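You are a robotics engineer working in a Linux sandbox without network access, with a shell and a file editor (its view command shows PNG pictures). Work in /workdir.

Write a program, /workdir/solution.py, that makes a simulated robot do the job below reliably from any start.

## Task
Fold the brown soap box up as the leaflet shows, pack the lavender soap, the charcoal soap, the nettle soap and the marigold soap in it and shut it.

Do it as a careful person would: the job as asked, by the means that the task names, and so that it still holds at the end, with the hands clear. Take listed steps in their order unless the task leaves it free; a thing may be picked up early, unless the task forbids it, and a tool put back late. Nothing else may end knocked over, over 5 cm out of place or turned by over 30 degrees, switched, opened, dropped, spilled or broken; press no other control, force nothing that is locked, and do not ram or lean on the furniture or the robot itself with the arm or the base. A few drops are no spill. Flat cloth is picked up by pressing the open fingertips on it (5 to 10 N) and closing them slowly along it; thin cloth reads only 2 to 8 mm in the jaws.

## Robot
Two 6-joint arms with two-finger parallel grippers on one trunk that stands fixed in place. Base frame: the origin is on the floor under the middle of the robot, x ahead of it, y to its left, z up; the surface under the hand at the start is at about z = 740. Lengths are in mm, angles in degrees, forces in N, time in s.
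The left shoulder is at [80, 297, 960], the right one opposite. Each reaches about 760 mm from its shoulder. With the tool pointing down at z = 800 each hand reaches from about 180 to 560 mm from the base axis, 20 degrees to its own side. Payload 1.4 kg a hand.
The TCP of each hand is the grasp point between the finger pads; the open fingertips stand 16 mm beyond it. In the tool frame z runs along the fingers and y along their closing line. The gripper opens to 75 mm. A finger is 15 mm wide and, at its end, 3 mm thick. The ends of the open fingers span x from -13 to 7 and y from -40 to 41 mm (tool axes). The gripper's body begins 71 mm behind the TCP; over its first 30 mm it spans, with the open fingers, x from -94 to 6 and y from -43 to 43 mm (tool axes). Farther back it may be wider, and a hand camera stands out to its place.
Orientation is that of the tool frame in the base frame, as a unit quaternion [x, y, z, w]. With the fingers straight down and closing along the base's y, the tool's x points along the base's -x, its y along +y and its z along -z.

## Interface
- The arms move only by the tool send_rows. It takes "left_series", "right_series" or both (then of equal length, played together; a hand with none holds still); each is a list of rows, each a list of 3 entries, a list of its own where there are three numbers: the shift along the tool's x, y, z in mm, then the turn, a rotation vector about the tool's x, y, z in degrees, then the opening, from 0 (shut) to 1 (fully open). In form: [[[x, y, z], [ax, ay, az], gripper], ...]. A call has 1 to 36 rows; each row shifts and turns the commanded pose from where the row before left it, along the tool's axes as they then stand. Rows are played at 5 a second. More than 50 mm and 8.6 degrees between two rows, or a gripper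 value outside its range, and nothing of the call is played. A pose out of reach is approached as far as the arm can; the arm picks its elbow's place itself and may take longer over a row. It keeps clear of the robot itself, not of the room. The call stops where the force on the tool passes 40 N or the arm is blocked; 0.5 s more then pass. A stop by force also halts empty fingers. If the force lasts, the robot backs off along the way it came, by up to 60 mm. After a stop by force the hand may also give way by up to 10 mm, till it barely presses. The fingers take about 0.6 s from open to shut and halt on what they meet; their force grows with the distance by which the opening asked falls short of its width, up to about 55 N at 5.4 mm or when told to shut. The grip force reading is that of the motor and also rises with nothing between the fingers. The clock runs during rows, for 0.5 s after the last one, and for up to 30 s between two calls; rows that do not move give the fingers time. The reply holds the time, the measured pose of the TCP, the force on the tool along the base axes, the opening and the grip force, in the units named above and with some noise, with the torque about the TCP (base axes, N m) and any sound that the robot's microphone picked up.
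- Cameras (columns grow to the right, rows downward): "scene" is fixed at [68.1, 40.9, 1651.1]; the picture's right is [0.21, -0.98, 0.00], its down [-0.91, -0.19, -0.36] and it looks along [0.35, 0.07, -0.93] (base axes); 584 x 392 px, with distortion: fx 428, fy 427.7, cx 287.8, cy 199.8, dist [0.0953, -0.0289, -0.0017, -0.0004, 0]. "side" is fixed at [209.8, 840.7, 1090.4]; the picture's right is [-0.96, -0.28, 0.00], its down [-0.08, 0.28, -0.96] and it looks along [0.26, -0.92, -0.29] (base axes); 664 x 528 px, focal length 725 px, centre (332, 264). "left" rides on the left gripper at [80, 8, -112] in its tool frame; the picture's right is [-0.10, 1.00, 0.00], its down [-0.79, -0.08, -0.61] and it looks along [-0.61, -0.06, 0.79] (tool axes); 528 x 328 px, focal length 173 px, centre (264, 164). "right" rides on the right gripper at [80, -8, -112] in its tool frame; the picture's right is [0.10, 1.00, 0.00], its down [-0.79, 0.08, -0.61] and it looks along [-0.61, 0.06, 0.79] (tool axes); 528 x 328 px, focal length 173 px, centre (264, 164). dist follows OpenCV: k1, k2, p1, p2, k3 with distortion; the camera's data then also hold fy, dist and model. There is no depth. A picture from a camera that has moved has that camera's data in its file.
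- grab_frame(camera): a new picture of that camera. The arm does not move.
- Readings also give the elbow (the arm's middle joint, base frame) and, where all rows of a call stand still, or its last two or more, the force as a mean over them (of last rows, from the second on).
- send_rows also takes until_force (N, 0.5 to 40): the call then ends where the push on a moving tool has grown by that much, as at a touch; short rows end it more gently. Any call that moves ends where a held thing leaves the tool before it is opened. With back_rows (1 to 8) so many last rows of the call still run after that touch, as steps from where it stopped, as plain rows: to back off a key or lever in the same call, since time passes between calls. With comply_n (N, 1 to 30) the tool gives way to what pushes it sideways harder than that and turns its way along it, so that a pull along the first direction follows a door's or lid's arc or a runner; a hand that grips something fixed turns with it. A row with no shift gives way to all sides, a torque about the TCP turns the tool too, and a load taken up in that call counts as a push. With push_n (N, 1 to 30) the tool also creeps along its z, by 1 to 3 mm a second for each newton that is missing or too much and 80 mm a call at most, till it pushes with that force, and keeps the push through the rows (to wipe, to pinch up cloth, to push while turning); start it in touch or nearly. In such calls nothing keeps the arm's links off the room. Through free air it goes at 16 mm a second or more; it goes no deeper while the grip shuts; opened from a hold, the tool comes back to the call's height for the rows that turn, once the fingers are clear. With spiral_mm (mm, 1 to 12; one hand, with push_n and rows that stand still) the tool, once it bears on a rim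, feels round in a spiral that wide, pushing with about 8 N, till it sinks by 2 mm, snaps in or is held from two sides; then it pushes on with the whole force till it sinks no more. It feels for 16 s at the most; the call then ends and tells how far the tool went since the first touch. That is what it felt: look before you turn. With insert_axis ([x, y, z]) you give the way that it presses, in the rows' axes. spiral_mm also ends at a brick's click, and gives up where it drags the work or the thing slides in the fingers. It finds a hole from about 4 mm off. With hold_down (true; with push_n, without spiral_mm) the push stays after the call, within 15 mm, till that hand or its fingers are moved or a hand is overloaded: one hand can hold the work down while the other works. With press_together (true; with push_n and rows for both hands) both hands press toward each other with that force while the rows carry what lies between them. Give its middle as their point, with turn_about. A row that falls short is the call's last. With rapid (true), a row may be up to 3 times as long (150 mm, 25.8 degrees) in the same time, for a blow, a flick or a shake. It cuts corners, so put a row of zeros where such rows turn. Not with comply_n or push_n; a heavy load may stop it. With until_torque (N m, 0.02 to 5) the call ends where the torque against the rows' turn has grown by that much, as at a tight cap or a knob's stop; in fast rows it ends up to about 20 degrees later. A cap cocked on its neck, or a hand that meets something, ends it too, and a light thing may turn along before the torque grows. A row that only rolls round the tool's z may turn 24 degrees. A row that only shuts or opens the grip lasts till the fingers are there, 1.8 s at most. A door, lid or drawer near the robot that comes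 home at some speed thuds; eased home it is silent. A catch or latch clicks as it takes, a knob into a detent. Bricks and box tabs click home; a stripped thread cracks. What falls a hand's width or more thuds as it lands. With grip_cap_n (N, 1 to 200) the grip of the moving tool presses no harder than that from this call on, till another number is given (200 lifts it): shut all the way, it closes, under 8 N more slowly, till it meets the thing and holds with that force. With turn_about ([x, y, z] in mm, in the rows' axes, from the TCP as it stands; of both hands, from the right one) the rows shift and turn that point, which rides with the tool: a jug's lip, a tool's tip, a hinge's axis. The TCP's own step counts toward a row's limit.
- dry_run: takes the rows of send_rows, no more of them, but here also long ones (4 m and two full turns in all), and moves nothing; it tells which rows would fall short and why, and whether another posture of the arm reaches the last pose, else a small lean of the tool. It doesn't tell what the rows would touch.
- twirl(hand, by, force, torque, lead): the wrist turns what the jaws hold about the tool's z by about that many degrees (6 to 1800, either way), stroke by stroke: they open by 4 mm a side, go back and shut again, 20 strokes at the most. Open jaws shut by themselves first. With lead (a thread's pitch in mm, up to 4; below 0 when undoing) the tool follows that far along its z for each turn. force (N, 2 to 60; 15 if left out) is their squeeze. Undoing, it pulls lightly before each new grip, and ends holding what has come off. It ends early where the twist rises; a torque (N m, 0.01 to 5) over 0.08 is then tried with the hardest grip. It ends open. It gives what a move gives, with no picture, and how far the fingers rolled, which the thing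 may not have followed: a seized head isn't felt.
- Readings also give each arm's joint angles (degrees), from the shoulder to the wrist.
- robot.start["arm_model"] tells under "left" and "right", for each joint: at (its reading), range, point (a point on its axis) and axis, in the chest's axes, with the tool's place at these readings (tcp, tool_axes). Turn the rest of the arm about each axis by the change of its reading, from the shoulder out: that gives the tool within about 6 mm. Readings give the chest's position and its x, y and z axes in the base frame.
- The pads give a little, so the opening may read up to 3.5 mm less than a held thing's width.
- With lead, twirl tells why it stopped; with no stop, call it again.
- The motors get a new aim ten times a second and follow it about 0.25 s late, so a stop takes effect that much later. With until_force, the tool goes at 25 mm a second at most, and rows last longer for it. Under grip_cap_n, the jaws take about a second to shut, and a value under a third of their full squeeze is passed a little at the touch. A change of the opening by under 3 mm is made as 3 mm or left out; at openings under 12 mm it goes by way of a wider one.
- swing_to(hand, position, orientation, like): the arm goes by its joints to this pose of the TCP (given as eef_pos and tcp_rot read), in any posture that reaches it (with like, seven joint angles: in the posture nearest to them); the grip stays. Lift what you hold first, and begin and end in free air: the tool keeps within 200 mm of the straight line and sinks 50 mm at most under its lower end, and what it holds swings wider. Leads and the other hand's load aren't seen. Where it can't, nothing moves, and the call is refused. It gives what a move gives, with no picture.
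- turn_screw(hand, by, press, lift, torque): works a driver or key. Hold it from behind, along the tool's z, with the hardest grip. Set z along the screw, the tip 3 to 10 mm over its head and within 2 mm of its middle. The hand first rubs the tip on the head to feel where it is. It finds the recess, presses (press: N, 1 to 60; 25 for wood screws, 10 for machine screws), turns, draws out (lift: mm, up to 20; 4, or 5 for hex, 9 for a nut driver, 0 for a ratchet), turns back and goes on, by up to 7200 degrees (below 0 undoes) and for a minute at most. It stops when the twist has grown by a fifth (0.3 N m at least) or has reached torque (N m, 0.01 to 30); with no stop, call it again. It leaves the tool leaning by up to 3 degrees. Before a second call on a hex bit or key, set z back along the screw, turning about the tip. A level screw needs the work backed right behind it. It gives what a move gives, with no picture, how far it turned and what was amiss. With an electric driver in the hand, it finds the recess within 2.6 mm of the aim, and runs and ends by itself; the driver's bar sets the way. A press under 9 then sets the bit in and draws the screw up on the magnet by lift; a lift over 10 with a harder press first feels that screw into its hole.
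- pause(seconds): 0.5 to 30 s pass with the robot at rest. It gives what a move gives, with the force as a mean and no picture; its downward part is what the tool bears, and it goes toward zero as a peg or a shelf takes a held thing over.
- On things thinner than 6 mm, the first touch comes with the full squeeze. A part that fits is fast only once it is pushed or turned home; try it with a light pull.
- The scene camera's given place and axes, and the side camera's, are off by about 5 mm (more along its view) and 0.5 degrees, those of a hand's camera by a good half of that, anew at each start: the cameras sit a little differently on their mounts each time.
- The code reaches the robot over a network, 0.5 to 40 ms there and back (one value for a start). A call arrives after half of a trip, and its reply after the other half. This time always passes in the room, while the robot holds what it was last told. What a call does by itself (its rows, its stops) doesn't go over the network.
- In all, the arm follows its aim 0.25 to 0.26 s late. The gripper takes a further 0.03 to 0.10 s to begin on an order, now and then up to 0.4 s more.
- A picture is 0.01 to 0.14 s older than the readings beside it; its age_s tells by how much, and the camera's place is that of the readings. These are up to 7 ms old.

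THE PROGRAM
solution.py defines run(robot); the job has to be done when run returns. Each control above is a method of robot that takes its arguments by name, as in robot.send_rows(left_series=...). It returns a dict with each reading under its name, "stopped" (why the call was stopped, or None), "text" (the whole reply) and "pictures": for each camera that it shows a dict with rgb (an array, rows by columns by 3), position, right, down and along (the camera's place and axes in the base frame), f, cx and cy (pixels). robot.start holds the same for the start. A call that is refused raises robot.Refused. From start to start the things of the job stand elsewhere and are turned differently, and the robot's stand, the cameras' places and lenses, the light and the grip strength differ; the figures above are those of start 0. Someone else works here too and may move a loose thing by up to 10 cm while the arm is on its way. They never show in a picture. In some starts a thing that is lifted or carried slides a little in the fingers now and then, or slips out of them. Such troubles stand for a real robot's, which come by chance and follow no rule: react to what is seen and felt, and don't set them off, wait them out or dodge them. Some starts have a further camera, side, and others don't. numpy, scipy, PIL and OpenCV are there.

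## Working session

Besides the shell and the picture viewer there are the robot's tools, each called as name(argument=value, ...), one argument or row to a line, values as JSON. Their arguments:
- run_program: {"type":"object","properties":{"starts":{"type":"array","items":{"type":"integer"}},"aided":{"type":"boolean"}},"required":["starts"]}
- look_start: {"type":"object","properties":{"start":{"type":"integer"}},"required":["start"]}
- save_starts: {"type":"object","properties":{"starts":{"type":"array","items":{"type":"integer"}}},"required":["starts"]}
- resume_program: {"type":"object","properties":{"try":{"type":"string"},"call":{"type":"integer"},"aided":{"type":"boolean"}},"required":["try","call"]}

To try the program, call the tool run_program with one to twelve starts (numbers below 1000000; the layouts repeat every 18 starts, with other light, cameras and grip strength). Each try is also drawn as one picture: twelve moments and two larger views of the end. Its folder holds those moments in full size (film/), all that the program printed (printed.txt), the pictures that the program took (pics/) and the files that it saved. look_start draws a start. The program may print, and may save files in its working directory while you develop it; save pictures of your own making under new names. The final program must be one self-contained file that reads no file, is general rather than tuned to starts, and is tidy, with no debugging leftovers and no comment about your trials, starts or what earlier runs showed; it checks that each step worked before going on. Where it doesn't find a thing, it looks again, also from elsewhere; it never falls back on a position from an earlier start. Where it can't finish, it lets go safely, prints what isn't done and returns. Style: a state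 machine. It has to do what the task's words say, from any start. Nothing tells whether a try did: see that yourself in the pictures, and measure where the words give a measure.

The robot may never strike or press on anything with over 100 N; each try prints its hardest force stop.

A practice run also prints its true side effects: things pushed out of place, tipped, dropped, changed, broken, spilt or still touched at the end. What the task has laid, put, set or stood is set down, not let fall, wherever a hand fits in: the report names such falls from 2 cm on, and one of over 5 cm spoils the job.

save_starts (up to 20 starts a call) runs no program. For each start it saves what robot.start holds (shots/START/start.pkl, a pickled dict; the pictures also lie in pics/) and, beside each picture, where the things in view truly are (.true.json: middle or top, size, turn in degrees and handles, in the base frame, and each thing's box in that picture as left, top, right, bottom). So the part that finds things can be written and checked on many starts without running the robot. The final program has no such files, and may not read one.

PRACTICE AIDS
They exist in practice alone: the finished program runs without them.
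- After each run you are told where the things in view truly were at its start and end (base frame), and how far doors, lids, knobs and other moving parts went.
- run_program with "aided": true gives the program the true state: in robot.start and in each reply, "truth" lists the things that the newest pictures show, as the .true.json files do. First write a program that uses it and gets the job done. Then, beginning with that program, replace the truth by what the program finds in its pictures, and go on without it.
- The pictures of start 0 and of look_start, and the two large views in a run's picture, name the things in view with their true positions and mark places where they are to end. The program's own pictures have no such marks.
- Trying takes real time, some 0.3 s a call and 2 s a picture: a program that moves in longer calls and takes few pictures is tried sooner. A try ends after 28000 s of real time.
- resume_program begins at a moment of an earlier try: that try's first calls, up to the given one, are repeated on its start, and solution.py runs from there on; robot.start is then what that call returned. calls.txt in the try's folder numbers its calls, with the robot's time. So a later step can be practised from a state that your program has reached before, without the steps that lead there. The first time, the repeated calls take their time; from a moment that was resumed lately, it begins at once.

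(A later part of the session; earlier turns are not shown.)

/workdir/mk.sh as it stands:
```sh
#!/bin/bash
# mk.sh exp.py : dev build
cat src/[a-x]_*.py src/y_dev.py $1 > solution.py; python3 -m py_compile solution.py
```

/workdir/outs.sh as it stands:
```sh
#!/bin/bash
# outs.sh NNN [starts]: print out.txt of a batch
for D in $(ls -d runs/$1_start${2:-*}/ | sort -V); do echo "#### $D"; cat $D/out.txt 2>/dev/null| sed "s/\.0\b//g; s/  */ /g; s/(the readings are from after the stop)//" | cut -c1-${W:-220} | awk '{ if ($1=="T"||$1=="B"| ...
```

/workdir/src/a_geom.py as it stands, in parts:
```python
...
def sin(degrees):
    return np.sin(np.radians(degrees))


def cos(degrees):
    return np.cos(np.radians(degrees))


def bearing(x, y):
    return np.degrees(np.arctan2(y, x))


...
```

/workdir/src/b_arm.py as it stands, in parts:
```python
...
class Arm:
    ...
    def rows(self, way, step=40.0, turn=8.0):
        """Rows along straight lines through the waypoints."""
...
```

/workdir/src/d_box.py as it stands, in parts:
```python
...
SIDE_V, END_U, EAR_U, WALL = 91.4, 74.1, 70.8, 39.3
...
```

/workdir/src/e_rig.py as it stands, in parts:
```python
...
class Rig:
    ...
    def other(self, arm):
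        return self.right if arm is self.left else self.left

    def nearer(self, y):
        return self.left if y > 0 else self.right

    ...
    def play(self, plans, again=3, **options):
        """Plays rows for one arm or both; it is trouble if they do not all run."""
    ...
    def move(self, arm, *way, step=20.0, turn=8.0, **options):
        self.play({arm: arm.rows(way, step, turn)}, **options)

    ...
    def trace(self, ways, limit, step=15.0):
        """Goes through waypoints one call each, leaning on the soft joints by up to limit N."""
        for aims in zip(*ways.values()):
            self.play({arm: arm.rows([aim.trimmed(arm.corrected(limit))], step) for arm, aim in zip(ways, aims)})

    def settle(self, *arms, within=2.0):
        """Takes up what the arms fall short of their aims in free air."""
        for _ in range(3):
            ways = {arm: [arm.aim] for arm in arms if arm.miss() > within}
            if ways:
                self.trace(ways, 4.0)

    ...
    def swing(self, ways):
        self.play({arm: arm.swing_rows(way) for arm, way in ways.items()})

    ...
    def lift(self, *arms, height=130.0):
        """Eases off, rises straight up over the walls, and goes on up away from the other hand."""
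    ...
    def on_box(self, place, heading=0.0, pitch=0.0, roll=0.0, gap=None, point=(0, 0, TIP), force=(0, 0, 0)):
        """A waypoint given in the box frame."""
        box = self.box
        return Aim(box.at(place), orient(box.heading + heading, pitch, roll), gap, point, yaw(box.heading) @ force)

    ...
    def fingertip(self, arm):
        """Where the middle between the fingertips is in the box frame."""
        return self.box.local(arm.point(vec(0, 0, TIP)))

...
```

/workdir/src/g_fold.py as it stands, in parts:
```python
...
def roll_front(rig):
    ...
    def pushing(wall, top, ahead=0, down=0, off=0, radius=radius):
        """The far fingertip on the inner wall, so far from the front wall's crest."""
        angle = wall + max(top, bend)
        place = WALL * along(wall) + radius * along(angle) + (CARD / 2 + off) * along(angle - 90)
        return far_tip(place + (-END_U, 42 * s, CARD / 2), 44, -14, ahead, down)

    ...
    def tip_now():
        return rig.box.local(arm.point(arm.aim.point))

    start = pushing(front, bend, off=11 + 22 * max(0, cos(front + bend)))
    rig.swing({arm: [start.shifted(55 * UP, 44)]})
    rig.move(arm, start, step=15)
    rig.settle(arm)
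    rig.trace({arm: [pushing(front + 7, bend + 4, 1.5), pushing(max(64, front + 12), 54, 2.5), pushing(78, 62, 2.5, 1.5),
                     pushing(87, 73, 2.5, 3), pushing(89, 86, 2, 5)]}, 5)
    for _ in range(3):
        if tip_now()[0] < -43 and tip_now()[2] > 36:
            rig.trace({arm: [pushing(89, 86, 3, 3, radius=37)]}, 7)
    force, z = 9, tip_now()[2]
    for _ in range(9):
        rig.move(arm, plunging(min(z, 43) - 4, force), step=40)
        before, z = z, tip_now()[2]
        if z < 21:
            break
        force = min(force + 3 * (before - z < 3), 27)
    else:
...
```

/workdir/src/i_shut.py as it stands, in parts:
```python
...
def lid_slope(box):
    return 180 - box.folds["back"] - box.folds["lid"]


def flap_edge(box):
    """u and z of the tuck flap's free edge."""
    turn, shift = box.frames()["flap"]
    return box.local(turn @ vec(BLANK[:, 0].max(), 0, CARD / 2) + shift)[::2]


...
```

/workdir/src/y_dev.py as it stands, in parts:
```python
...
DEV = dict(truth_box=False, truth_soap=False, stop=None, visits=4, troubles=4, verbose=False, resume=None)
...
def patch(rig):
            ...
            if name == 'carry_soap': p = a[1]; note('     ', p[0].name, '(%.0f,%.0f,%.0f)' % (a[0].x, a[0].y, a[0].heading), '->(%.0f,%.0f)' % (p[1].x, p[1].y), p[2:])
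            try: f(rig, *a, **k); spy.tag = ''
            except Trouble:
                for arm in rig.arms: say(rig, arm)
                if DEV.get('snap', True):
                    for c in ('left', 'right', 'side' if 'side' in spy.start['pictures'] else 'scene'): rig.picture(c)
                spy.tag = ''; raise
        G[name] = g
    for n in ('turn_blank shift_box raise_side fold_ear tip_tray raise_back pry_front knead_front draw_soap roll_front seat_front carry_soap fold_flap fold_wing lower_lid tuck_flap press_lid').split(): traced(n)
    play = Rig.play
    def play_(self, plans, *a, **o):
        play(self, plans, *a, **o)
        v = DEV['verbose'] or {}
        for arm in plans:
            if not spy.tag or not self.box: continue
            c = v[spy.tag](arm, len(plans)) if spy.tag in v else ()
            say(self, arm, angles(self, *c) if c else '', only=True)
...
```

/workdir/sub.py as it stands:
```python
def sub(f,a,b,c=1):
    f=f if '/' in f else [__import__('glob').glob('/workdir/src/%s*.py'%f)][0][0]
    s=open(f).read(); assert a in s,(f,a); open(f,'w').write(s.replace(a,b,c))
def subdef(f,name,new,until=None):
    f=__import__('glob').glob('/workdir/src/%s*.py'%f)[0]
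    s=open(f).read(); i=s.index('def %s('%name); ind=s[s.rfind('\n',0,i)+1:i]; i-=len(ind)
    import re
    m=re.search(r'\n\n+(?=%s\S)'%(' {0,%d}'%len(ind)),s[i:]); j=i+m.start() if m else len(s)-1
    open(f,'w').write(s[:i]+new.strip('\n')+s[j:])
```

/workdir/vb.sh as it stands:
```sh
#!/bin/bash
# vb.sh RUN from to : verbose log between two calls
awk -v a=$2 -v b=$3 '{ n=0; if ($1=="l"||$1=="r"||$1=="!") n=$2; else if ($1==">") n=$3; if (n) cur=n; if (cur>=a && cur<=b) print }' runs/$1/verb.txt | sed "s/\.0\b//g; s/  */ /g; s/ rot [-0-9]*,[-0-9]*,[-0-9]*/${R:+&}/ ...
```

resume_program(
  try="081_start33",
  call=309,
  aided=true,
)

```text
start 33: the program ran to its end; ended at 602 s after 100 calls; force stops 0; side effects: none; picture: runs/082_start33/film.png
truly, at the start (base frame, mm): brown soap box middle [414.0, -55.0, 741.0], turned -92.0 degrees; lavender soap middle [320.0, 169.0, 752.0], turned -5.0 degrees; brown soap box inside top [415.0, -55.0, 743.0], turned -92.0 degrees; charcoal soap middle [465.0, 249.0, 752.0], turned -178.0 degrees; nettle soap middle [301.0, -337.0, 752.0], turned 161.0 degrees; marigold soap middle [539.0, -235.0, 752.0], turned -103.0 degrees; brown soap box right front ear middle [315.0, -163.0, 741.0], turned to 0.0 degrees (shut 90.0, open 0.0); brown soap box right side middle [410.0, -166.0, 741.0], turned to 0.0 degrees (shut 90.0, open 0.0); brown soap box left front ear middle [323.0, 59.0, 741.0], turned to 0.0 degrees (shut 90.0, open 0.0); brown soap box front wall middle [320.0, -52.0, 741.0], turned to -0.0 degrees (shut 90.0, open 0.0); brown soap box wall top middle [297.0, -51.0, 741.0], turned to 0.0 degrees (shut 90.0, open 0.0); brown soap box inner wall middle [275.0, -50.0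, 741.0], turned to 0.0 degrees (shut 90.0, open 0.0); brown soap box right back ear middle [503.0, -169.0, 741.0], turned to 0.0 degrees (shut 90.0, open 0.0); brown soap box left side middle [418.0, 56.0, 741.0], turned to 0.0 degrees (shut 90.0, open 0.0); brown soap box back wall middle [507.0, -58.0, 741.0], turned to -0.0 degrees (shut 90.0, open 0.0); brown soap box right lid wing middle [595.0, -163.0, 741.0], turned to 0.0 degrees (shut 90.0, open 0.0)
truly, at the end (base frame, mm): brown soap box middle [385.0, -9.0, 741.0], turned -92.0 degrees; lavender soap middle [320.0, 169.0, 752.0], turned -5.0 degrees; brown soap box inside top [387.0, -9.0, 743.0], turned -92.0 degrees; charcoal soap middle [465.0, 249.0, 752.0], turned -178.0 degrees; nettle soap middle [301.0, -337.0, 752.0], turned 161.0 degrees; marigold soap middle [539.0, -235.0, 752.0], turned -103.0 degrees; gift crate middle [408.0, 400.0, 756.0], turned -90.0 degrees; brown soap box right side middle [382.0, -101.0, 761.0], turned to 88.8 degrees (shut 90.0, open 0.0); brown soap box right front ear middle [312.0, -74.0, 761.0], turned to 89.5 degrees (shut 90.0, open 0.0); brown soap box left side middle [388.0, 83.0, 761.0], turned to 89.9 degrees (shut 90.0, open 0.0); brown soap box left front ear middle [316.0, 61.0, 761.0], turned to 89.5 degrees (shut 90.0, open 0.0); brown soap box right back ear middle [452.0, -81.0, 761.0], turned to 93.0 degrees (shut 90.0, open 0.0); brown soap box wall top middle [314.0, -6.0, 781.0], turned to 88.9 degrees (shut 90.0, open 0.0); brown soap box left back ear middle [458.0, 58.0, 761.0], turned to 90.7 degrees (shut 90.0, open 0.0); brown soap box front wall middle [311.0, -6.0, 761.0], turned to 89.2 degrees (shut 90.0, open 0.0); brown soap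 box inner wall middle [318.0, -7.0, 762.0], turned to 90.1 degrees (shut 90.0, open 0.0)
truly, parts that move: brown soap box right front ear turns from 90 (shut) to 0 (open) degrees: 0 at the start, -45.6 to 160.7 on the way, 89.5 at the end; brown soap box right side turns from 90 (shut) to 0 (open) degrees: 0 at the start, 0 to 152.1 on the way, 88.8 at the end; brown soap box left front ear turns from 90 (shut) to 0 (open) degrees: 0 at the start, -76.3 to 163 on the way, 89.5 at the end; brown soap box front wall turns from 90 (shut) to 0 (open) degrees: -0 at the start, -0 to 91.2 on the way, 89.2 at the end; brown soap box wall top turns from 90 (shut) to 0 (open) degrees: 0 at the start, 0 to 98.1 on the way, 88.9 at the end; brown soap box inner wall turns from 90 (shut) to 0 (open) degrees: 0 at the start, -3.3 to 116.5 on the way, 90.1 at the end; brown soap box right back ear turns from 90 (shut) to 0 (open) degrees: 0 at the start, -45.6 to 172.1 on the way, 93 at the end; brown soap box left side turns from 90 (shut) to 0 (open) degrees: 0 at the start, 0 to 160.5 on the way, 89.9 at the end
```

resume_program(
  try="081_start23",
  call=328,
  aided=true,
)

```text
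start 23: the program ran to its end; ended at 658 s after 109 calls; force stops 0; side effects: none; picture: runs/083_start23/film.png
truly, at the start (base frame, mm): brown soap box middle [433.0, -65.0, 741.0], turned -79.0 degrees; lavender soap middle [446.0, 182.0, 752.0], turned -111.0 degrees; brown soap box inside top [434.0, -65.0, 743.0], turned -79.0 degrees; charcoal soap middle [672.0, 162.0, 752.0], turned 88.0 degrees; nettle soap middle [460.0, -405.0, 752.0], turned 157.0 degrees; marigold soap middle [561.0, -290.0, 752.0], turned -128.0 degrees; gift crate middle [458.0, 350.0, 756.0], turned -90.0 degrees; pink face cloth middle [553.0, 663.0, 763.0], its own corners [[556.0, 736.0, 746.0], [499.0, 652.0, 745.0], [588.0, 532.0, 745.0], [625.0, 736.0, 746.0]], 33% lying open; brown soap box right front ear middle [361.0, -193.0, 741.0], turned to 0.0 degrees (shut 90.0, open 0.0)
truly, at the end (base frame, mm): brown soap box middle [436.0, -9.0, 741.0], turned -88.0 degrees; lavender soap middle [446.0, 182.0, 752.0], turned -111.0 degrees; brown soap box inside top [438.0, -9.0, 743.0], turned -88.0 degrees; charcoal soap middle [672.0, 162.0, 752.0], turned 88.0 degrees; nettle soap middle [460.0, -405.0, 752.0], turned 157.0 degrees; marigold soap middle [561.0, -290.0, 752.0], turned -128.0 degrees; gift crate middle [458.0, 350.0, 756.0], turned -90.0 degrees; brown soap box right front ear middle [367.0, -79.0, 761.0], turned to 89.5 degrees (shut 90.0, open 0.0); brown soap box right side middle [439.0, -101.0, 761.0], turned to 88.8 degrees (shut 90.0, open 0.0); brown soap box left front ear middle [364.0, 56.0, 761.0], turned to 89.5 degrees (shut 90.0, open 0.0); brown soap box left side middle [434.0, 82.0, 761.0], turned to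 89.0 degrees (shut 90.0, open 0.0); brown soap box wall top middle [365.0, -11.0, 781.0], turned to 88.7 degrees (shut 90.0, open 0.0); brown soap box front wall middle [362.0, -11.0, 761.0], turned to 89.2 degrees (shut 90.0, open 0.0); brown soap box inner wall middle [369.0, -11.0, 762.0], turned to 90.3 degrees (shut 90.0, open 0.0); brown soap box right back ear middle [508.0, -77.0, 761.0], turned to 93.7 degrees (shut 90.0, open 0.0); brown soap box left back ear middle [505.0, 62.0, 761.0], turned to 91.3 degrees (shut 90.0, open 0.0)
truly, parts that move: brown soap box right front ear turns from 90 (shut) to 0 (open) degrees: 0 at the start, -24.4 to 159.6 on the way, 89.5 at the end; brown soap box right side turns from 90 (shut) to 0 (open) degrees: 0 at the start, 0 to 145.4 on the way, 88.8 at the end; brown soap box inner wall turns from 90 (shut) to 0 (open) degrees: 0 at the start, -7.5 to 114.8 on the way, 90.3 at the end; brown soap box wall top turns from 90 (shut) to 0 (open) degrees: 0 at the start, 0 to 98.3 on the way, 88.7 at the end; brown soap box front wall turns from 90 (shut) to 0 (open) degrees: -0 at the start, -0.1 to 91.3 on the way, 89.2 at the end; brown soap box left front ear turns from 90 (shut) to 0 (open) degrees: 0 at the start, -45.3 to 162.4 on the way, 89.5 at the end; brown soap box right back ear turns from 90 (shut) to 0 (open) degrees: 0 at the start, -24.4 to 172.1 on the way, 93.7 at the end; brown soap box left side turns from 90 (shut) to 0 (open) degrees: 0 at the start, 0 to 151.9 on the way, 89 at the end
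```

```bash
cd /workdir; ./outs.sh 082; ./outs.sh 083; ./vb.sh 082_start33 309 400 | grep -v "^ l" | cut -c1-110
```

```text
#### runs/082_start33/

resume ('081_start33', 309) 0.52
 > knead_front 309 T 386,-4,-2 F=36 T=47 B=31 LS=85 LFE=84 LBE=91 LW=9 RS=83 RFE=82 RBE=93 
 > roll_front 343
 ! 383 ['heard: click, click'] T 385,-6,-2 F=89 T=78 I=101 LS=90 LFE=90 RS=89 RFE=90 
 > seat_front 395 T 385,-6,-2 T=89 I=90 
END 409 t 602 real 168.42 clicks 2
#### runs/083_start23/

resume ('081_start23', 328) 0.57
 > knead_front 328 T 437,-7,1 F=38 T=50 B=31 LS=85 LFE=83 LBE=91 RS=81 RFE=82 RBE=94 RW=8 
 > roll_front 366
 ! 410 ['heard: click, click'] T 437,-9,2 F=89 T=80 I=99 LS=89 LFE=90 RS=89 RFE=90 
 > seat_front 422 T 437,-9,2 T=89 I=90 
END 437 t 657.5 real 237.79 clicks 2
 > knead_front 309
 r 315 -151,-28,93 tip -152,-29,93 F 2,5,-1 w75 [box=386,-7,741/-3/0]
 r 317 -151,-28,33 tip -152,-26,35 F -1,0,2 w75
 r 319 -151,-28,33 tip -151,-28,32 F -4,-5,1 w75
 r 321 -106,-28,28 tip -109,-26,29 F 2,3,0 w13.9 [FW=37 IW=4 LS=86 RS=84 WT=39]
 r 324 -114,-28,11 -1,0,-8 tip -114,-27,15 F -1,0,10 w2.5 [FW=14 IW=1 WT=92]
 r 326 -106,-28,29 5,0,4 tip -101,-28,35 F -6,-2,2 w2.3 [FW=45 IW=0 WT=61]
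 r 328 -91,-28,41 6,0,1 tip -90,-29,42 F 0,6,-2 w2.3 [FW=63 IW=-0 LFE=86 RFE=84 RS=83 WT=41]
 r 330 -78,-28,44 6,0,-1 tip -81,-29,45 F 0,7,1 w2.3 [FW=76 IW=-1 LFE=87 LS=85 RFE=87 WT=26 box=386,-7,741/-2/
 r 332 -101,-28,35 tip -104,-27,35 F 2,2,0 w2.3 [FW=43 IW=-0 LFE=84 RFE=82 WT=53]
 r 334 -104,-28,91 tip -106,-28,88 F 0,-1,-2 w40.3 [FW=36 WT=47]
 r 336 -103,-63,130 tip -104,-61,129 F 0,1,0 w40.3 [LLW=9]
 T 386,-4,-2 F=36 T=47 B=31 LS=85 LFE=84 LBE=91 LW=9 RS=83 RFE=82 RBE=93 
 > roll_front 343
 r 349 -126,-42,110 tip -127,-40,112 F 0,-6,1 w44.1
 r 351 -126,-42,55 tip -127,-40,58 F 0,0,2 w44.1 [box=386,-7,741/-3/0]
 r 353 -126,-42,55 tip -126,-43,55 F -1,-1,0 w44.1
 r 355 -103,-42,61 2,0,0 tip -100,-45,62 F -3,-2,0 w43.9 [FW=46 IW=1 WT=51]
 r 357 -76,-42,68 3,0,0 tip -76,-43,68 F -3,2,0 w43.9 [FW=65 IW=2 LFE=85 RFE=84 RS=82 WT=59]
 r 359 -56,-42,63 3,0,-2 tip -59,-43,61 F -3,-1,1 w43.9 [FW=77 IW=4 LFE=87 RFE=87 WT=70 box=386,-7,741/-2/0]
 r 361 -44,-42,54 3,0,-3 tip -46,-43,53 F -4,-2,3 w43.9 [FW=91 IW=6 LFE=98 LS=86 RFE=102 RS=84 WT=73]
 r 363 -40,-42,45 2,0,-5 tip -46,-43,48 F -4,-1,8 w43.9 [IW=10 LFE=99 LS=87 RFE=101 RS=87 WT=81]
 r 365 -38,-42,45 3,0,-3 tip -31,-42,45 F -3,0,4 w44.1 [IW=9 LFE=97 LS=88 RFE=97 RS=88 WT=86]
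 r 367 -38,-42,39 1,0,-9 tip -39,-40,34 F -1,-3,7 w44.1 [FW=88 IW=15 LFE=91 LS=90 RFE=91 RS=90 WT=97 box=385,-
 r 369 -42,-42,30 1,0,-9 tip -41,-41,26 F -2,-2,7 w39.1 [IW=28 WT=98 box=385,-7,741/-3/0]
 r 371 -46,-42,22 1,0,-9 tip -44,-42,17 F -1,-1,5 w35.3 [IW=40 LFE=90 RFE=90]
 r 373 -81,-42,26 0,0,-5 tip -82,-46,20 F -9,-5,4 w22.6 [BW=30 FW=91 IW=94 LFE=93 RFE=92 RS=89 WT=73 box=385,-
 r 375 -74,-42,24 0,0,-2 tip -74,-45,20 F -1,-1,1 w14.4 [IW=112 LFE=90 RFE=90 WT=68 box=386,-8,742/-2/1]
 r 377 -71,-42,23 0,0,-2 tip -71,-44,20 F -2,2,1 w8.7 [IW=116 WT=63 box=386,-8,741/-2/0]
 r 380 -71,-42,20 0,0,-12 tip -73,-44,18 F 2,2,10 w9.3 [IW=114 WT=66]
 r 382 -71,-42,20 0,0,-20 tip -73,-44,15 F 2,1,18 w9.7 [IW=103 WT=78]
 ! 383 ['heard: click, click']
 r 384 -71,-42,20 0,0,-28 tip -75,-46,6 F 1,4,17 w9.9 [IW=100 WT=80]
 r 386 -84,-42,80 tip -86,-42,77 F 2,0,-3 w29.4 [FW=89 IW=101 WT=78 box=385,-9,741/-2/0]
 r 388 -82,-77,130 tip -84,-75,129 F 1,1,0 w29.4
 T 385,-6,-2 F=89 T=78 I=101 LS=90 LFE=90 RS=89 RFE=90 
 > seat_front 395
 r 396 -71,-45,80 tip -75,-46,81 F -4,-5,0 w0 
 r 397 -71,-45,54 tip -71,-43,58 F 0,0,0 w0 
 r 398 -71,-45,54 tip -72,-45,53 F -1,-2,2 w0 
 r 399 -71,-45,54 tip -74,-46,51 F -3,-4,0 w0 
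 r 400 -71,45,54 tip -71,45,57 F -3,-4,0 w0 
```

```bash
cd /workdir; python3 - <<'EOF'
from sub import *
sub('g_','tip_now()[0] < -43 and','tip_now()[0] < -48 and')
sub('g_','pushing(89, 86, 3, 3, radius=37)','pushing(89, 86, 2.5, 3, radius=33)')
EOF
cat > e.py <<'EOF'
DEV.update(troubles=0, resume=[('081_start19',640)], 
  verbose=dict.fromkeys(('tuck_flap',), lambda arm,n: ('side',arm.name) if arm.name=='left' else ('side',)), visits=1)
EOF
./mk.sh e.py
```

```text
(no output)
```

resume_program(
  try="081_start19",
  call=640,
  aided=true,
)

```text
start 19: the program ran to its end; ended at 1064 s after 70 calls; force stops 0; side effects: none; picture: runs/084_start19/film.png
truly, at the start (base frame, mm): brown soap box middle [368.0, 81.0, 741.0], turned -100.0 degrees; lavender soap middle [448.0, 278.0, 752.0], turned -114.0 degrees; brown soap box inside top [370.0, 80.0, 743.0], turned -100.0 degrees; charcoal soap middle [551.0, 319.0, 752.0], turned -154.0 degrees; nettle soap middle [460.0, -135.0, 752.0], turned -81.0 degrees; marigold soap middle [356.0, -223.0, 752.0], turned 64.0 degrees; gift crate middle [408.0, 500.0, 756.0], turned -90.0 degrees; brown soap box right front ear middle [256.0, -13.0, 741.0], turned to 0.0 degrees (shut 90.0, open 0.0); brown soap box right side middle [350.0, -29.0, 741.0], turned to 0.0 degrees (shut 90.0, open 0.0); brown soap box front wall middle [276.0, 96.0, 741.0], turned to -0.0 degrees (shut 90.0, open 0.0); brown soap box wall top middle [253.0, 100.0, 741.0], turned to -0.0 degrees (shut 90.0, open 0.0); brown soap box inner wall middle [231.0, 104.0, 741.0], turned to -0.0 degrees (shut 90.0, open 0.0); brown soap box right back ear middle [442.0, -44.0, 741.0], turned to 0.0 degrees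 (shut 90.0, open 0.0); brown soap box back wall middle [461.0, 65.0, 741.0], turned to -0.0 degrees (shut 90.0, open 0.0); brown soap box left front ear middle [293.0, 206.0, 741.0], turned to 0.0 degrees (shut 90.0, open 0.0); brown soap box left side middle [387.0, 190.0, 741.0], turned to 0.0 degrees (shut 90.0, open 0.0)
truly, at the end (base frame, mm): brown soap box inside top [337.0, 1.0, 743.0], turned -87.0 degrees; gift crate middle [408.0, 500.0, 756.0], turned -90.0 degrees; brown soap box left side middle [331.0, 93.0, 761.0], turned to 89.8 degrees (shut 90.0, open 0.0); brown soap box right side middle [341.0, -90.0, 761.0], turned to 89.9 degrees (shut 90.0, open 0.0); brown soap box left lid wing middle [334.0, 89.0, 763.0], turned to 87.2 degrees (shut 90.0, open 0.0); brown soap box right lid wing middle [343.0, -86.0, 763.0], turned to 87.2 degrees (shut 90.0, open 0.0); brown soap box wall top middle [265.0, -3.0, 781.0], turned to 86.6 degrees (shut 90.0, open 0.0); brown soap box lid middle [340.0, 1.0, 777.0], turned to 92.4 degrees (shut 90.0, open 0.0); brown soap box inner wall middle [268.0, -2.0, 762.0], turned to 92.4 degrees (shut 90.0, open 0.0); brown soap box front wall middle [261.0, -3.0, 761.0], turned to 89.2 degrees (shut 90.0, open 0.0); brown soap box lid flap middle [272.0, -2.0, 759.0], turned to 87.9 degrees (shut 90.0, open 0.0); brown soap box back wall middle [409.0, 5.0, 761.0], turned to 90.4 degrees (shut 90.0, open 0.0)
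truly, parts that move: brown soap box right front ear turns from 90 (shut) to 0 (open) degrees: 0 at the start, -48.9 to 162.1 on the way, 89.5 at the end; brown soap box right side turns from 90 (shut) to 0 (open) degrees: 0 at the start, 0 to 153.1 on the way, 89.9 at the end; brown soap box front wall turns from 90 (shut) to 0 (open) degrees: -0 at the start, -0 to 91.4 on the way, 89.2 at the end; brown soap box wall top turns from 90 (shut) to 0 (open) degrees: -0 at the start, -0.1 to 97.9 on the way, 86.6 at the end; brown soap box inner wall turns from 90 (shut) to 0 (open) degrees: -0 at the start, -1.6 to 119.6 on the way, 92.4 at the end; brown soap box right back ear turns from 90 (shut) to 0 (open) degrees: 0 at the start, -48.8 to 172 on the way, 90.1 at the end; brown soap box back wall turns from 90 (shut) to 0 (open) degrees: -0 at the start, -0.4 to 90.6 on the way, 90.4 at the end; brown soap box left front ear turns from 90 (shut) to 0 (open) degrees: 0 at the start, -29.8 to 161.9 on the way, 89.5 at the end
```

```bash
cd /workdir; ./outs.sh 084; ./vb.sh 084_start19 640 720 | cut -c1-130; echo; ./vb.sh 081_start19 640 662 | cut -c1-100
```

```text
#### runs/084_start19/

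resume ('081_start19', 640) 0.42
 > tuck_flap 640 T 339,2,4 F=89 T=87 I=92 B=90 L=92 FL=88 LS=90 LFE=90 LBE=90 LW=87 RS=90 RFE=90 RBE=90 RW=87 ERR FL-18
GAVE UP tucking
 > tuck_flap 640
 r 642 36,-28,110 tip 41,-32,110 F -4,-3,-1 w0 [BW=89 IW=92 LLW=87 L=67 LF=49 RBE=90 RFE=90 RLW=87 RS=90 WT=87 box=340,1,741/3/0]
 r 644 36,-28,69 tip 42,-29,70 F 1,-1,2 w0 [LBE=90]
 l 647 -92,20,126 tip -95,22,131 F 2,-2,1 w0 [FW=89]
 l 650 -92,20,73 tip -93,20,78 F -1,0,4 w0 [LFE=90]
 l 653 -92,20,73 tip -93,21,72 F 0,1,1 w0
 r 654 36,-28,69 tip 36,-30,65 F 2,0,0 w0
 l 657 -92,20,73 tip -92,21,72 F -1,1,0 w0
 r 658 36,-28,69 tip 36,-28,67 F 3,1,-2 w0
 r 660 36,-28,69 tip 37,-27,70 F 1,0,-1 w0
 l 663 -77,20,73 1,0,0 tip -72,18,77 F 2,-1,0 w0 [BW=88 L=66 LF=59]
 l 666 -76,20,71 2,0,0 tip -72,20,74 F 1,1,3 w0 [L=65]
 r 668 36,-28,60 -2,0,-7 tip 33,-28,64 F -1,-1,11 w0 [L=67 LF=53]
 l 671 -66,20,68 3,0,0 tip -70,21,65 F -3,2,-3 w0 [L=68 LF=67]
 l 674 -56,20,65 3,0,0 tip -63,22,60 F -3,-3,-4 w0 [LF=82 box=340,1,741/2/0]
 l 677 -54,20,59 3,0,0 tip -57,22,58 F -3,0,-1 w0 [LF=92]
 r 679 35,-28,54 -3,0,-9 tip 31,-28,59 F 2,-1,10 w0 [L=72 LF=94]
 l 681 -55,20,45 3,0,-2 tip -59,22,45 F -1,-2,0 w0
 r 683 34,-28,52 -3,0,-10 tip 30,-28,58 F 0,-2,12 w0 [L=73 LF=99]
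 l 685 -55,20,38 3,0,-2 tip -57,23,41 F -2,1,2 w0
 r 687 34,-28,50 -3,0,-11 tip 30,-28,57 F 2,-2,15 w0 [L=75 LF=103]
 l 689 -55,20,35 3,0,-2 tip -55,23,39 F -3,1,3 w0
 r 691 33,-28,49 -3,0,-13 tip 27,-29,49 F 2,-3,15 w0 [BW=89 L=83 LF=112]
 l 693 -55,20,35 3,0,-2 tip -55,23,39 F -3,0,2 w0 [LF=111]
 r 695 33,-28,48 -3,0,-10 tip 29,-29,50 F 3,0,10 w0 [BW=88 L=84 LF=110]
 l 698 -88,20,72 tip -90,22,71 F 2,-3,-3 w0 [BW=91 L=90 LF=90 box=336,1,741/3/0]
 r 700 33,-28,44 -3,0,-8 tip 22,-29,40 F 2,1,8 w0 [L=92 LF=88]
 l 703 -86,55,130 tip -87,53,132 F 0,-1,0 w0 [BW=90]
 r 704 31,-63,130 tip 32,-66,124 F 3,1,-2 w0
 T 339,2,4 F=89 T=87 I=92 B=90 L=92 FL=88 LS=90 LFE=90 LBE=90 LW=87 RS=90 RFE=90 RBE=90 RW=87 ERR FL-18
GAVE UP tucking

 > tuck_flap 640
 r 641 36,-28,110 tip 41,-32,111 F -6,-4,0 w0 
 r 642 36,-28,69 tip 43,-29,71 F 0,0,2 w0 
 l 643 -92,20,126 tip -95,21,131 F 0,3,0 w0 
 l 644 -92,20,73 tip -92,20,78 F -1,-3,2 w0 
 l 645 -92,20,73 tip -92,21,73 F -1,0,1 w0 
 r 645 36,-28,69 tip 36,-30,65 F 1,1,0 w0 
 r 646 36,-28,69 tip 35,-28,67 F 6,5,-2 w0 
 r 647 36,-28,69 tip 36,-27,69 F 8,2,-1 w0 
 l 648 -77,20,73 1,0,0 tip -73,20,76 F -1,0,2 w0 
 l 649 -76,20,71 2,0,0 tip -73,20,75 F 1,1,2 w0 
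 r 650 36,-28,60 -2,0,-7 tip 33,-28,64 F -3,-3,10 w0 
 l 651 -66,20,68 3,0,0 tip -71,21,65 F -2,0,1 w0 
 l 652 -56,20,65 3,0,0 tip -62,24,59 F -5,2,-1 w0 
 l 653 -54,20,59 3,0,0 tip -57,24,56 F -7,3,-1 w0 
 r 654 35,-28,54 -3,0,-9 tip 32,-27,60 F 2,0,11 w0 
 l 654 -55,20,45 3,0,-2 tip -58,24,44 F -5,3,2 w0 
 r 655 34,-28,52 -3,0,-10 tip 32,-27,59 F 6,-1,14 w0 
 l 655 -55,20,38 3,0,-2 tip -56,24,41 F -2,-3,2 w0 
 r 656 34,-28,50 -3,0,-11 tip 31,-27,58 F 3,-3,16 w0 
 l 656 -55,20,35 3,0,-2 tip -54,24,40 F -2,1,4 w0 
 r 657 33,-28,49 -3,0,-13 tip 30,-28,57 F 1,-1,17 w0 
 l 657 -55,20,35 3,0,-2 tip -54,24,40 F -2,1,4 w0 
 r 658 33,-28,48 -3,0,-10 tip 32,-27,58 F 2,-3,15 w0 
 l 659 -88,20,72 tip -89,22,73 F 1,-3,-3 w0 
 r 660 33,-28,44 -3,0,-8 tip 22,-27,46 F -3,-2,9 w0 
 l 661 -86,55,130 tip -87,54,132 F 0,-2,0 w0 
 r 661 31,-63,130 tip 31,-63,125 F 0,0,-2 w0 
 T 337,3,3 L=84 
```

```bash
cd /workdir; export OMP_NUM_THREADS=1 OPENBLAS_NUM_THREADS=1; python3 - <<'EOF'
from sub import *
subdef('i_','tuck_flap','''
def at_flap(rig, arm, u, z, push=0, down=0, lean=None):
    """The shut fingertips at the front of the box, leaning so as to reach in under the lid."""
    lean = np.interp(u, (-96, -72), (12, 25)) if lean is None else lean
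    return rig.on_box((u, 22 * arm.side, z), -90 * arm.side, 24, lean * arm.side, 0, force=(push, 0, -down))


def lift_lid(rig):
    """Raises a lid that has come down with its flap outside, by a fingertip under the flap's edge."""
    arm = rig.nearer(rig.box.y)
    edge, height = flap_edge(rig.box)
    rig.unsure = {"back": (70, 95), "lid": (50, 100), "flap": (-20, 110)}
    rig.swing({arm: [at_flap(rig, arm, edge - 13, height + 55)]})
    rig.move(arm, at_flap(rig, arm, edge - 13, height - 14), step=15)
    rig.settle(arm)
    rig.move(arm, at_flap(rig, arm, -82, height - 14, 1.5, lean=32), at_flap(rig, arm, -80, 48, 1.5, -2, 32),
             at_flap(rig, arm, -78, 66, 1, -1.5, 32), step=8)
    rig.move(arm, at_flap(rig, arm, -100, 70), step=15)
    rig.box.folds["lid"] = 68
    rig.lift(arm)


def tuck_flap(rig):
    """One fingertip takes the flap's edge in past the front wall and down, while the other presses the lid after it."""
    arm = rig.nearer(rig.box.y)
    s, holder, start, (edge, height) = arm.side, rig.other(arm), lid_slope(rig.box), flap_edge(rig.box)
    rig.unsure = {"back": (70, 95), "lid": (50, 100), "flap": (-20, 110)}

    def on_lid(slope, force=0, up=0):
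        return rig.on_box((END_U + 1 - 88 * cos(slope), -52 * s, 43.5 + 88 * sin(slope) + up), 0, 5, 28 * s, 0,
                          force=(-0.3 * min(force, 6), 0, -force))

    def slope_now():
        u, _, z = rig.fingertip(holder)
        return bearing(END_U + 1 - u, z - 43.5)

    def aim(*where):
        return at_flap(rig, arm, *where)

    rig.swing({holder: [on_lid(start, up=50)]})
    rig.move(holder, on_lid(start, up=9))
    rig.swing({arm: [aim(edge - 13, height + 45)]})
    rig.move(arm, aim(edge - 13, height - 9), step=15)
    rig.settle(arm, holder, within=1.5)
    rig.trace({arm: [aim(edge + 2, height - 9, 1)]}, 2)
    rig.move(holder, on_lid(start, 3), step=8)
    start = min(slope_now(), start + 2)
    under = max(52, 4 + 137.6 * sin(start))
    rig.trace({arm: [aim(-75, under + 3, 1.5), aim(-66, under, 2.5), aim(-57, under, 3), aim(-54, under, 3)]}, 2.5)
    for slope, force in ((18, 3.5), (15, 4.5), (12, 5)):
        if slope < start:
            rig.play({holder: holder.rows([on_lid(slope, force)], 8),
                      arm: arm.rows([aim(-55, 5 + 137.6 * sin(slope), 3, 2)], 8)})
    for force in (6, 8, 10, 12, 14, 16):
        rig.move(holder, on_lid(8, force), step=8)
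        if slope_now() < 9:
            break
    tucked = slope_now() < 10.5
    rig.move(holder, on_lid(slope_now(), 5 * tucked))
    rig.move(arm, aim(-59, 38), aim(-68, 53), aim(-88, 72), step=15)
    if tucked:
        rig.move(holder, on_lid(0, 5), step=8)
        rig.box.folds.update({"back": 89, "lid": 90, "flap": 90})
    rig.lift(arm, holder)
''')
sub('y_','lower_lid tuck_flap','lower_lid lift_lid tuck_flap')
EOF
sed -n 1,187p src/d_track.py | cut -c1-140
```

```text
# ---------------------------------------------------------------- following the box in pictures

def panel_map():
    """Which panel each square millimetre of the flat blank belongs to."""
    labels = np.full((500, 300), -1, np.int8)
    for index, (_, outline, _, _) in enumerate(PANELS.values()):
        cv2.fillPoly(labels, [np.int32((outline + MAP_ORIGIN - 0.5)[:, ::-1] * 16)], index, shift=4)
    return labels


def panel_rims():
    """Points on the panels' rims: their panel, place, direction and outward normal, and whether card is cut there."""
    parts = []
    for index, (_, outline, _, _) in enumerate(PANELS.values()):
        points, along, outward = rim(outline, RIM_SPACING)
        beyond = np.int32(points + 1.8 * outward)[:, :2] + MAP_ORIGIN
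        cut = PANEL_MAP[beyond[:, 0], beyond[:, 1]] < 0
        parts.append((np.full(len(points), index), points + UP * CARD / 2, along, outward, cut))
    return [np.concatenate(column) for column in zip(*parts)]


MAP_ORIGIN, RIM_SPACING = np.array([190, 150]), 7.0
PANEL_MAP = panel_map()
RIM_PANEL, RIM_POINT, RIM_ALONG, RIM_OUTWARD, RIM_CUT = panel_rims()
CORNER_PANEL = np.concatenate([np.full(len(panel[1]), index) for index, panel in enumerate(PANELS.values())])
CORNER_POINT = np.pad(np.concatenate([panel[1] for panel in PANELS.values()]), ((0, 0), (0, 1))) + UP * CARD / 2


def placed(box):
    """The panels' turns and shifts, and their corners in the base frame."""
    frames = box.frames()
    turns, shifts = (np.array([frames[name][part] for name in PANELS]) for part in (0, 1))
    return turns, shifts, np.einsum("nij,nj->ni", turns[CORNER_PANEL], CORNER_POINT) + shifts[CORNER_PANEL]


class Evidence:
    """What a view has to say on where card is and where its edges run."""

    def __init__(self, view):
        self.view = view
        dark = (view.grey < 0.45) & (view.warm < 0.25)
        dark[:view.height // 3] = False
        fingers = cv2.dilate(cv2.medianBlur(np.uint8(dark), 5), np.ones((7, 7), np.uint8)) > 0
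        card = np.clip(np.minimum(view.warm - 0.27, 1.1 - view.warm) / 0.12, -1, 1)
        card = np.minimum(card, np.clip((0.22 - abs(view.green)) / 0.05, -1, 1))
        self.card = np.float32(card * ~fingers * np.clip(view.grey / 0.2 - 0.3, 0, 1))

        def slopes(image):
            return [cv2.Sobel(np.float32(image), cv2.CV_32F, *order) / 8 for order in ((1, 0), (0, 1))]

        wx, wy = slopes(cv2.GaussianBlur(np.clip(view.warm, 0, 0.6), (0, 0), 0.9))
        gx, gy = slopes(np.log(view.grey + 0.1))
        grain = [cv2.GaussianBlur(part, (0, 0), 1.1) for part in (gx * gx - gy * gy, 2 * gx * gy)]
        self.maps = np.dstack([wx, wy, *grain]) * np.float32(~fingers)[..., None]

    def shape(self, corners):
        """The pixels that the panels with these corners cover."""
        pixels = np.int32(np.clip(self.view.project(corners), -2000, 2000) * 16)
        mask = np.zeros(self.card.shape, np.uint8)
        for polygon in np.split(pixels, np.flatnonzero(np.diff(CORNER_PANEL)) + 1):
            cv2.fillPoly(mask, [polygon], 1, shift=4)
        return mask

    def cover(self, corners):
        """How much more card than other things lies under the panels."""
        mask = self.shape(corners)
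        return cv2.mean(self.card, mask)[0] * cv2.countNonZero(mask)

    def share(self, box):
        """The part of the box's shape that shows card."""
        return cv2.mean(np.uint8(self.card > 0.2), self.shape(placed(box)[2]))[0]

    def search(self, box):
        """For each of several headings, the place on the whole table that suits the box's shape best."""
        xs, ys = np.arange(-120, 1000, 6.0), np.arange(-720, 720, 6.0)
        card = self.view.plan(self.card, xs, ys, TABLE + 15)
        corners = box.local(placed(box)[2])
        for heading in box.heading + np.arange(-90, 91, 15):
            outline = cv2.convexHull(np.int32((corners @ yaw(heading).T)[:, 1::-1] / 6 + 50))
            shape = cv2.fillPoly(np.zeros((101, 101), np.float32), [outline], 1)
            score = cv2.matchTemplate(card, 2 * shape - cv2.dilate(shape, np.ones((7, 7))), cv2.TM_CCORR)
            i, j = np.unravel_index(score.argmax(), score.shape)
            yield xs[i + 50], ys[j + 50], heading

    def edges(self, turns, shifts, points, along, outward, across):
        """The length of the panels' visible rims that lies on edges of the picture."""
        view = self.view
        eye = np.einsum("pji,pj->pi", turns, view.position - shifts)[:, None]
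        rays = (points + outward - view.position) @ turns
        share = (CARD / 2 - eye[..., 2]) / (rays[..., 2] + 1e-9)
        cells = np.int32(np.clip(eye[..., :2] + share[..., None] * rays[..., :2] + MAP_ORIGIN, 0, (499, 299)))
        hit = PANEL_MAP[cells[..., 0], cells[..., 1]] == np.arange(len(turns))[:, None]
        seen = ~(hit & (share > 0) & (share < 1 - 3.5 / np.linalg.norm(points - view.position, axis=1))).any(0)
        middle, ahead, beyond, face = view.project(points[seen] + np.array([0 * along, along, outward, across])[:, seen])
        length = np.linalg.norm(ahead - middle, axis=1) + 1e-9
        normal = (ahead - middle)[:, ::-1] * [-1, 1] / length[:, None]
        normal *= np.sign(((beyond - middle) * normal).sum(1))[:, None]
        brink = middle + normal * abs(((face - middle) * normal).sum(1))[:, None] * CARD / 2

        def at(image, pixels):
            return cv2.remap(image, np.float32(pixels[None]), None, cv2.INTER_LINEAR)[0]

        (x, y), grain = normal.T, at(self.maps, middle)[:, 2:]
        outline = np.clip(-(at(self.maps, brink)[:, :2] * normal).sum(1) / 0.13, 0, 1.3)
        line = np.sqrt(np.clip(grain[:, 0] * (x * x - y * y) + grain[:, 1] * 2 * x * y, 0, None))
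        line = np.tanh(line / 0.08) * np.clip(at(self.card, middle - 3 * normal) + 0.5, 0, 1)
        strength = np.maximum(outline, 0.7 * line) - np.where(RIM_CUT[seen], 0.2, 0.12)
        return (strength * np.minimum(length, 1.2) * view.shows(middle)).sum() * RIM_SPACING


def likeness(box, evidence):
    """How well a box fits the pictures."""
    turns, shifts, corners = placed(box)
    turn = turns[RIM_PANEL]
    points, along, outward = (np.einsum("nij,nj->ni", turn, x) for x in (RIM_POINT, RIM_ALONG, RIM_OUTWARD))
    points += shifts[RIM_PANEL]
    return sum(0.15 * part.cover(corners) + part.edges(turns, shifts, points, along, outward, turn[..., 2])
               for part in evidence)


def track(box, views, unsure):
    """Fits the box's place and folds to the views; unsure gives the ranges of the folds that may have changed much."""
    names = ["x", "y", "heading"] + [name for name in PANELS if name not in box.fixed]
    expected = np.r_[box.pose, [box.folds[name] for name in names[3:]]]
    doubt = np.array([40, 40, 15] + [25 if name in unsure else 5 for name in names[3:]])
    evidence, scores = [Evidence(view) for view in views], {}

    def put(state):
        box.x, box.y, box.heading = state[:3]
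        box.folds.update(zip(names[3:], state[3:]))

    def score(state):
        key = state.round(2).tobytes()
        if key not in scores:
            put(state)
            scores[key] = likeness(box, evidence) - 6 * np.log1p(((state - expected) / doubt) ** 2).sum()
        return scores[key] if 150 < state[0] < 700 and abs(state[1]) < 400 else -np.inf

    def unit(**amounts):
        return np.array([amounts.get(name, 0.0) for name in names])

    def climb(state, moves, steps):
        for step in steps:
            for move in moves:
                for sign in (1, -1):
                    while score(state + sign * step * move) > score(state):
                        state = state + sign * step * move
        return state

    def sweep(state, step, *group):
        places = [names.index(name) for name in group if name in unsure]
        ranges = [np.arange(*unsure[names[i]], step / (2 if names[i] in ("back", "lid") else 1)) for i in places]
        grid = np.array(np.meshgrid(*ranges)).reshape(len(places), -1).T
        trials = np.tile(state, (len(grid) + 1, 1))
        trials[1:, places] = grid
        return max(trials, key=score)

    def refold(state, pairs):
        for pair in pairs:
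            if set(pair) <= set(unsure):
                state = climb(sweep(state, 9, *pair), [unit(**{name: 1}) for name in pair], (3,))
        for name in names:
            if name in unsure:
                state = sweep(state, 4, name)
        return state

    slides = [unit(x=1), unit(y=1), unit(heading=0.4), unit(y=1, heading=-0.4), unit(y=1, heading=0.4)]
    bends = [unit(**{name: 2}) for name in names[3:]] + [unit(**{a: 2, b: -2}) for a, b in CHAINS] + [
        unit(**{a: 2, b: -3}) for a, b in CHAINS]
    state = max(climb(refold(expected, ()), slides, (4, 2)), climb(expected, slides, (32, 16, 8, 4, 2)), key=score)
    put(state)
    if np.linalg.norm(state[:3] - expected[:3]) > 25 or evidence[-1].share(box) < 0.45:
        starts = [np.r_[pose, expected[3:]] for pose in evidence[-1].search(box)]
        state = max([state] + [climb(start, slides, (16, 8, 4, 2)) for start in starts], key=score)
    state = climb(refold(np.r_[state[:3], expected[3:]], CHAINS), slides, (4, 2))
    state = refold(state, CHAINS)
    for step in (2, 1, 0.5):
        state = climb(climb(state, slides, (2 * step, step)), bends, (max(step, 1),))
    put(state)
    if evidence[-1].share(box) < 0.3:
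        put(expected)
        raise Trouble("the box is not to be seen")


CHAINS = [("front", "top"), ("top", "inner"), ("back", "lid"), ("lid", "flap")]
```

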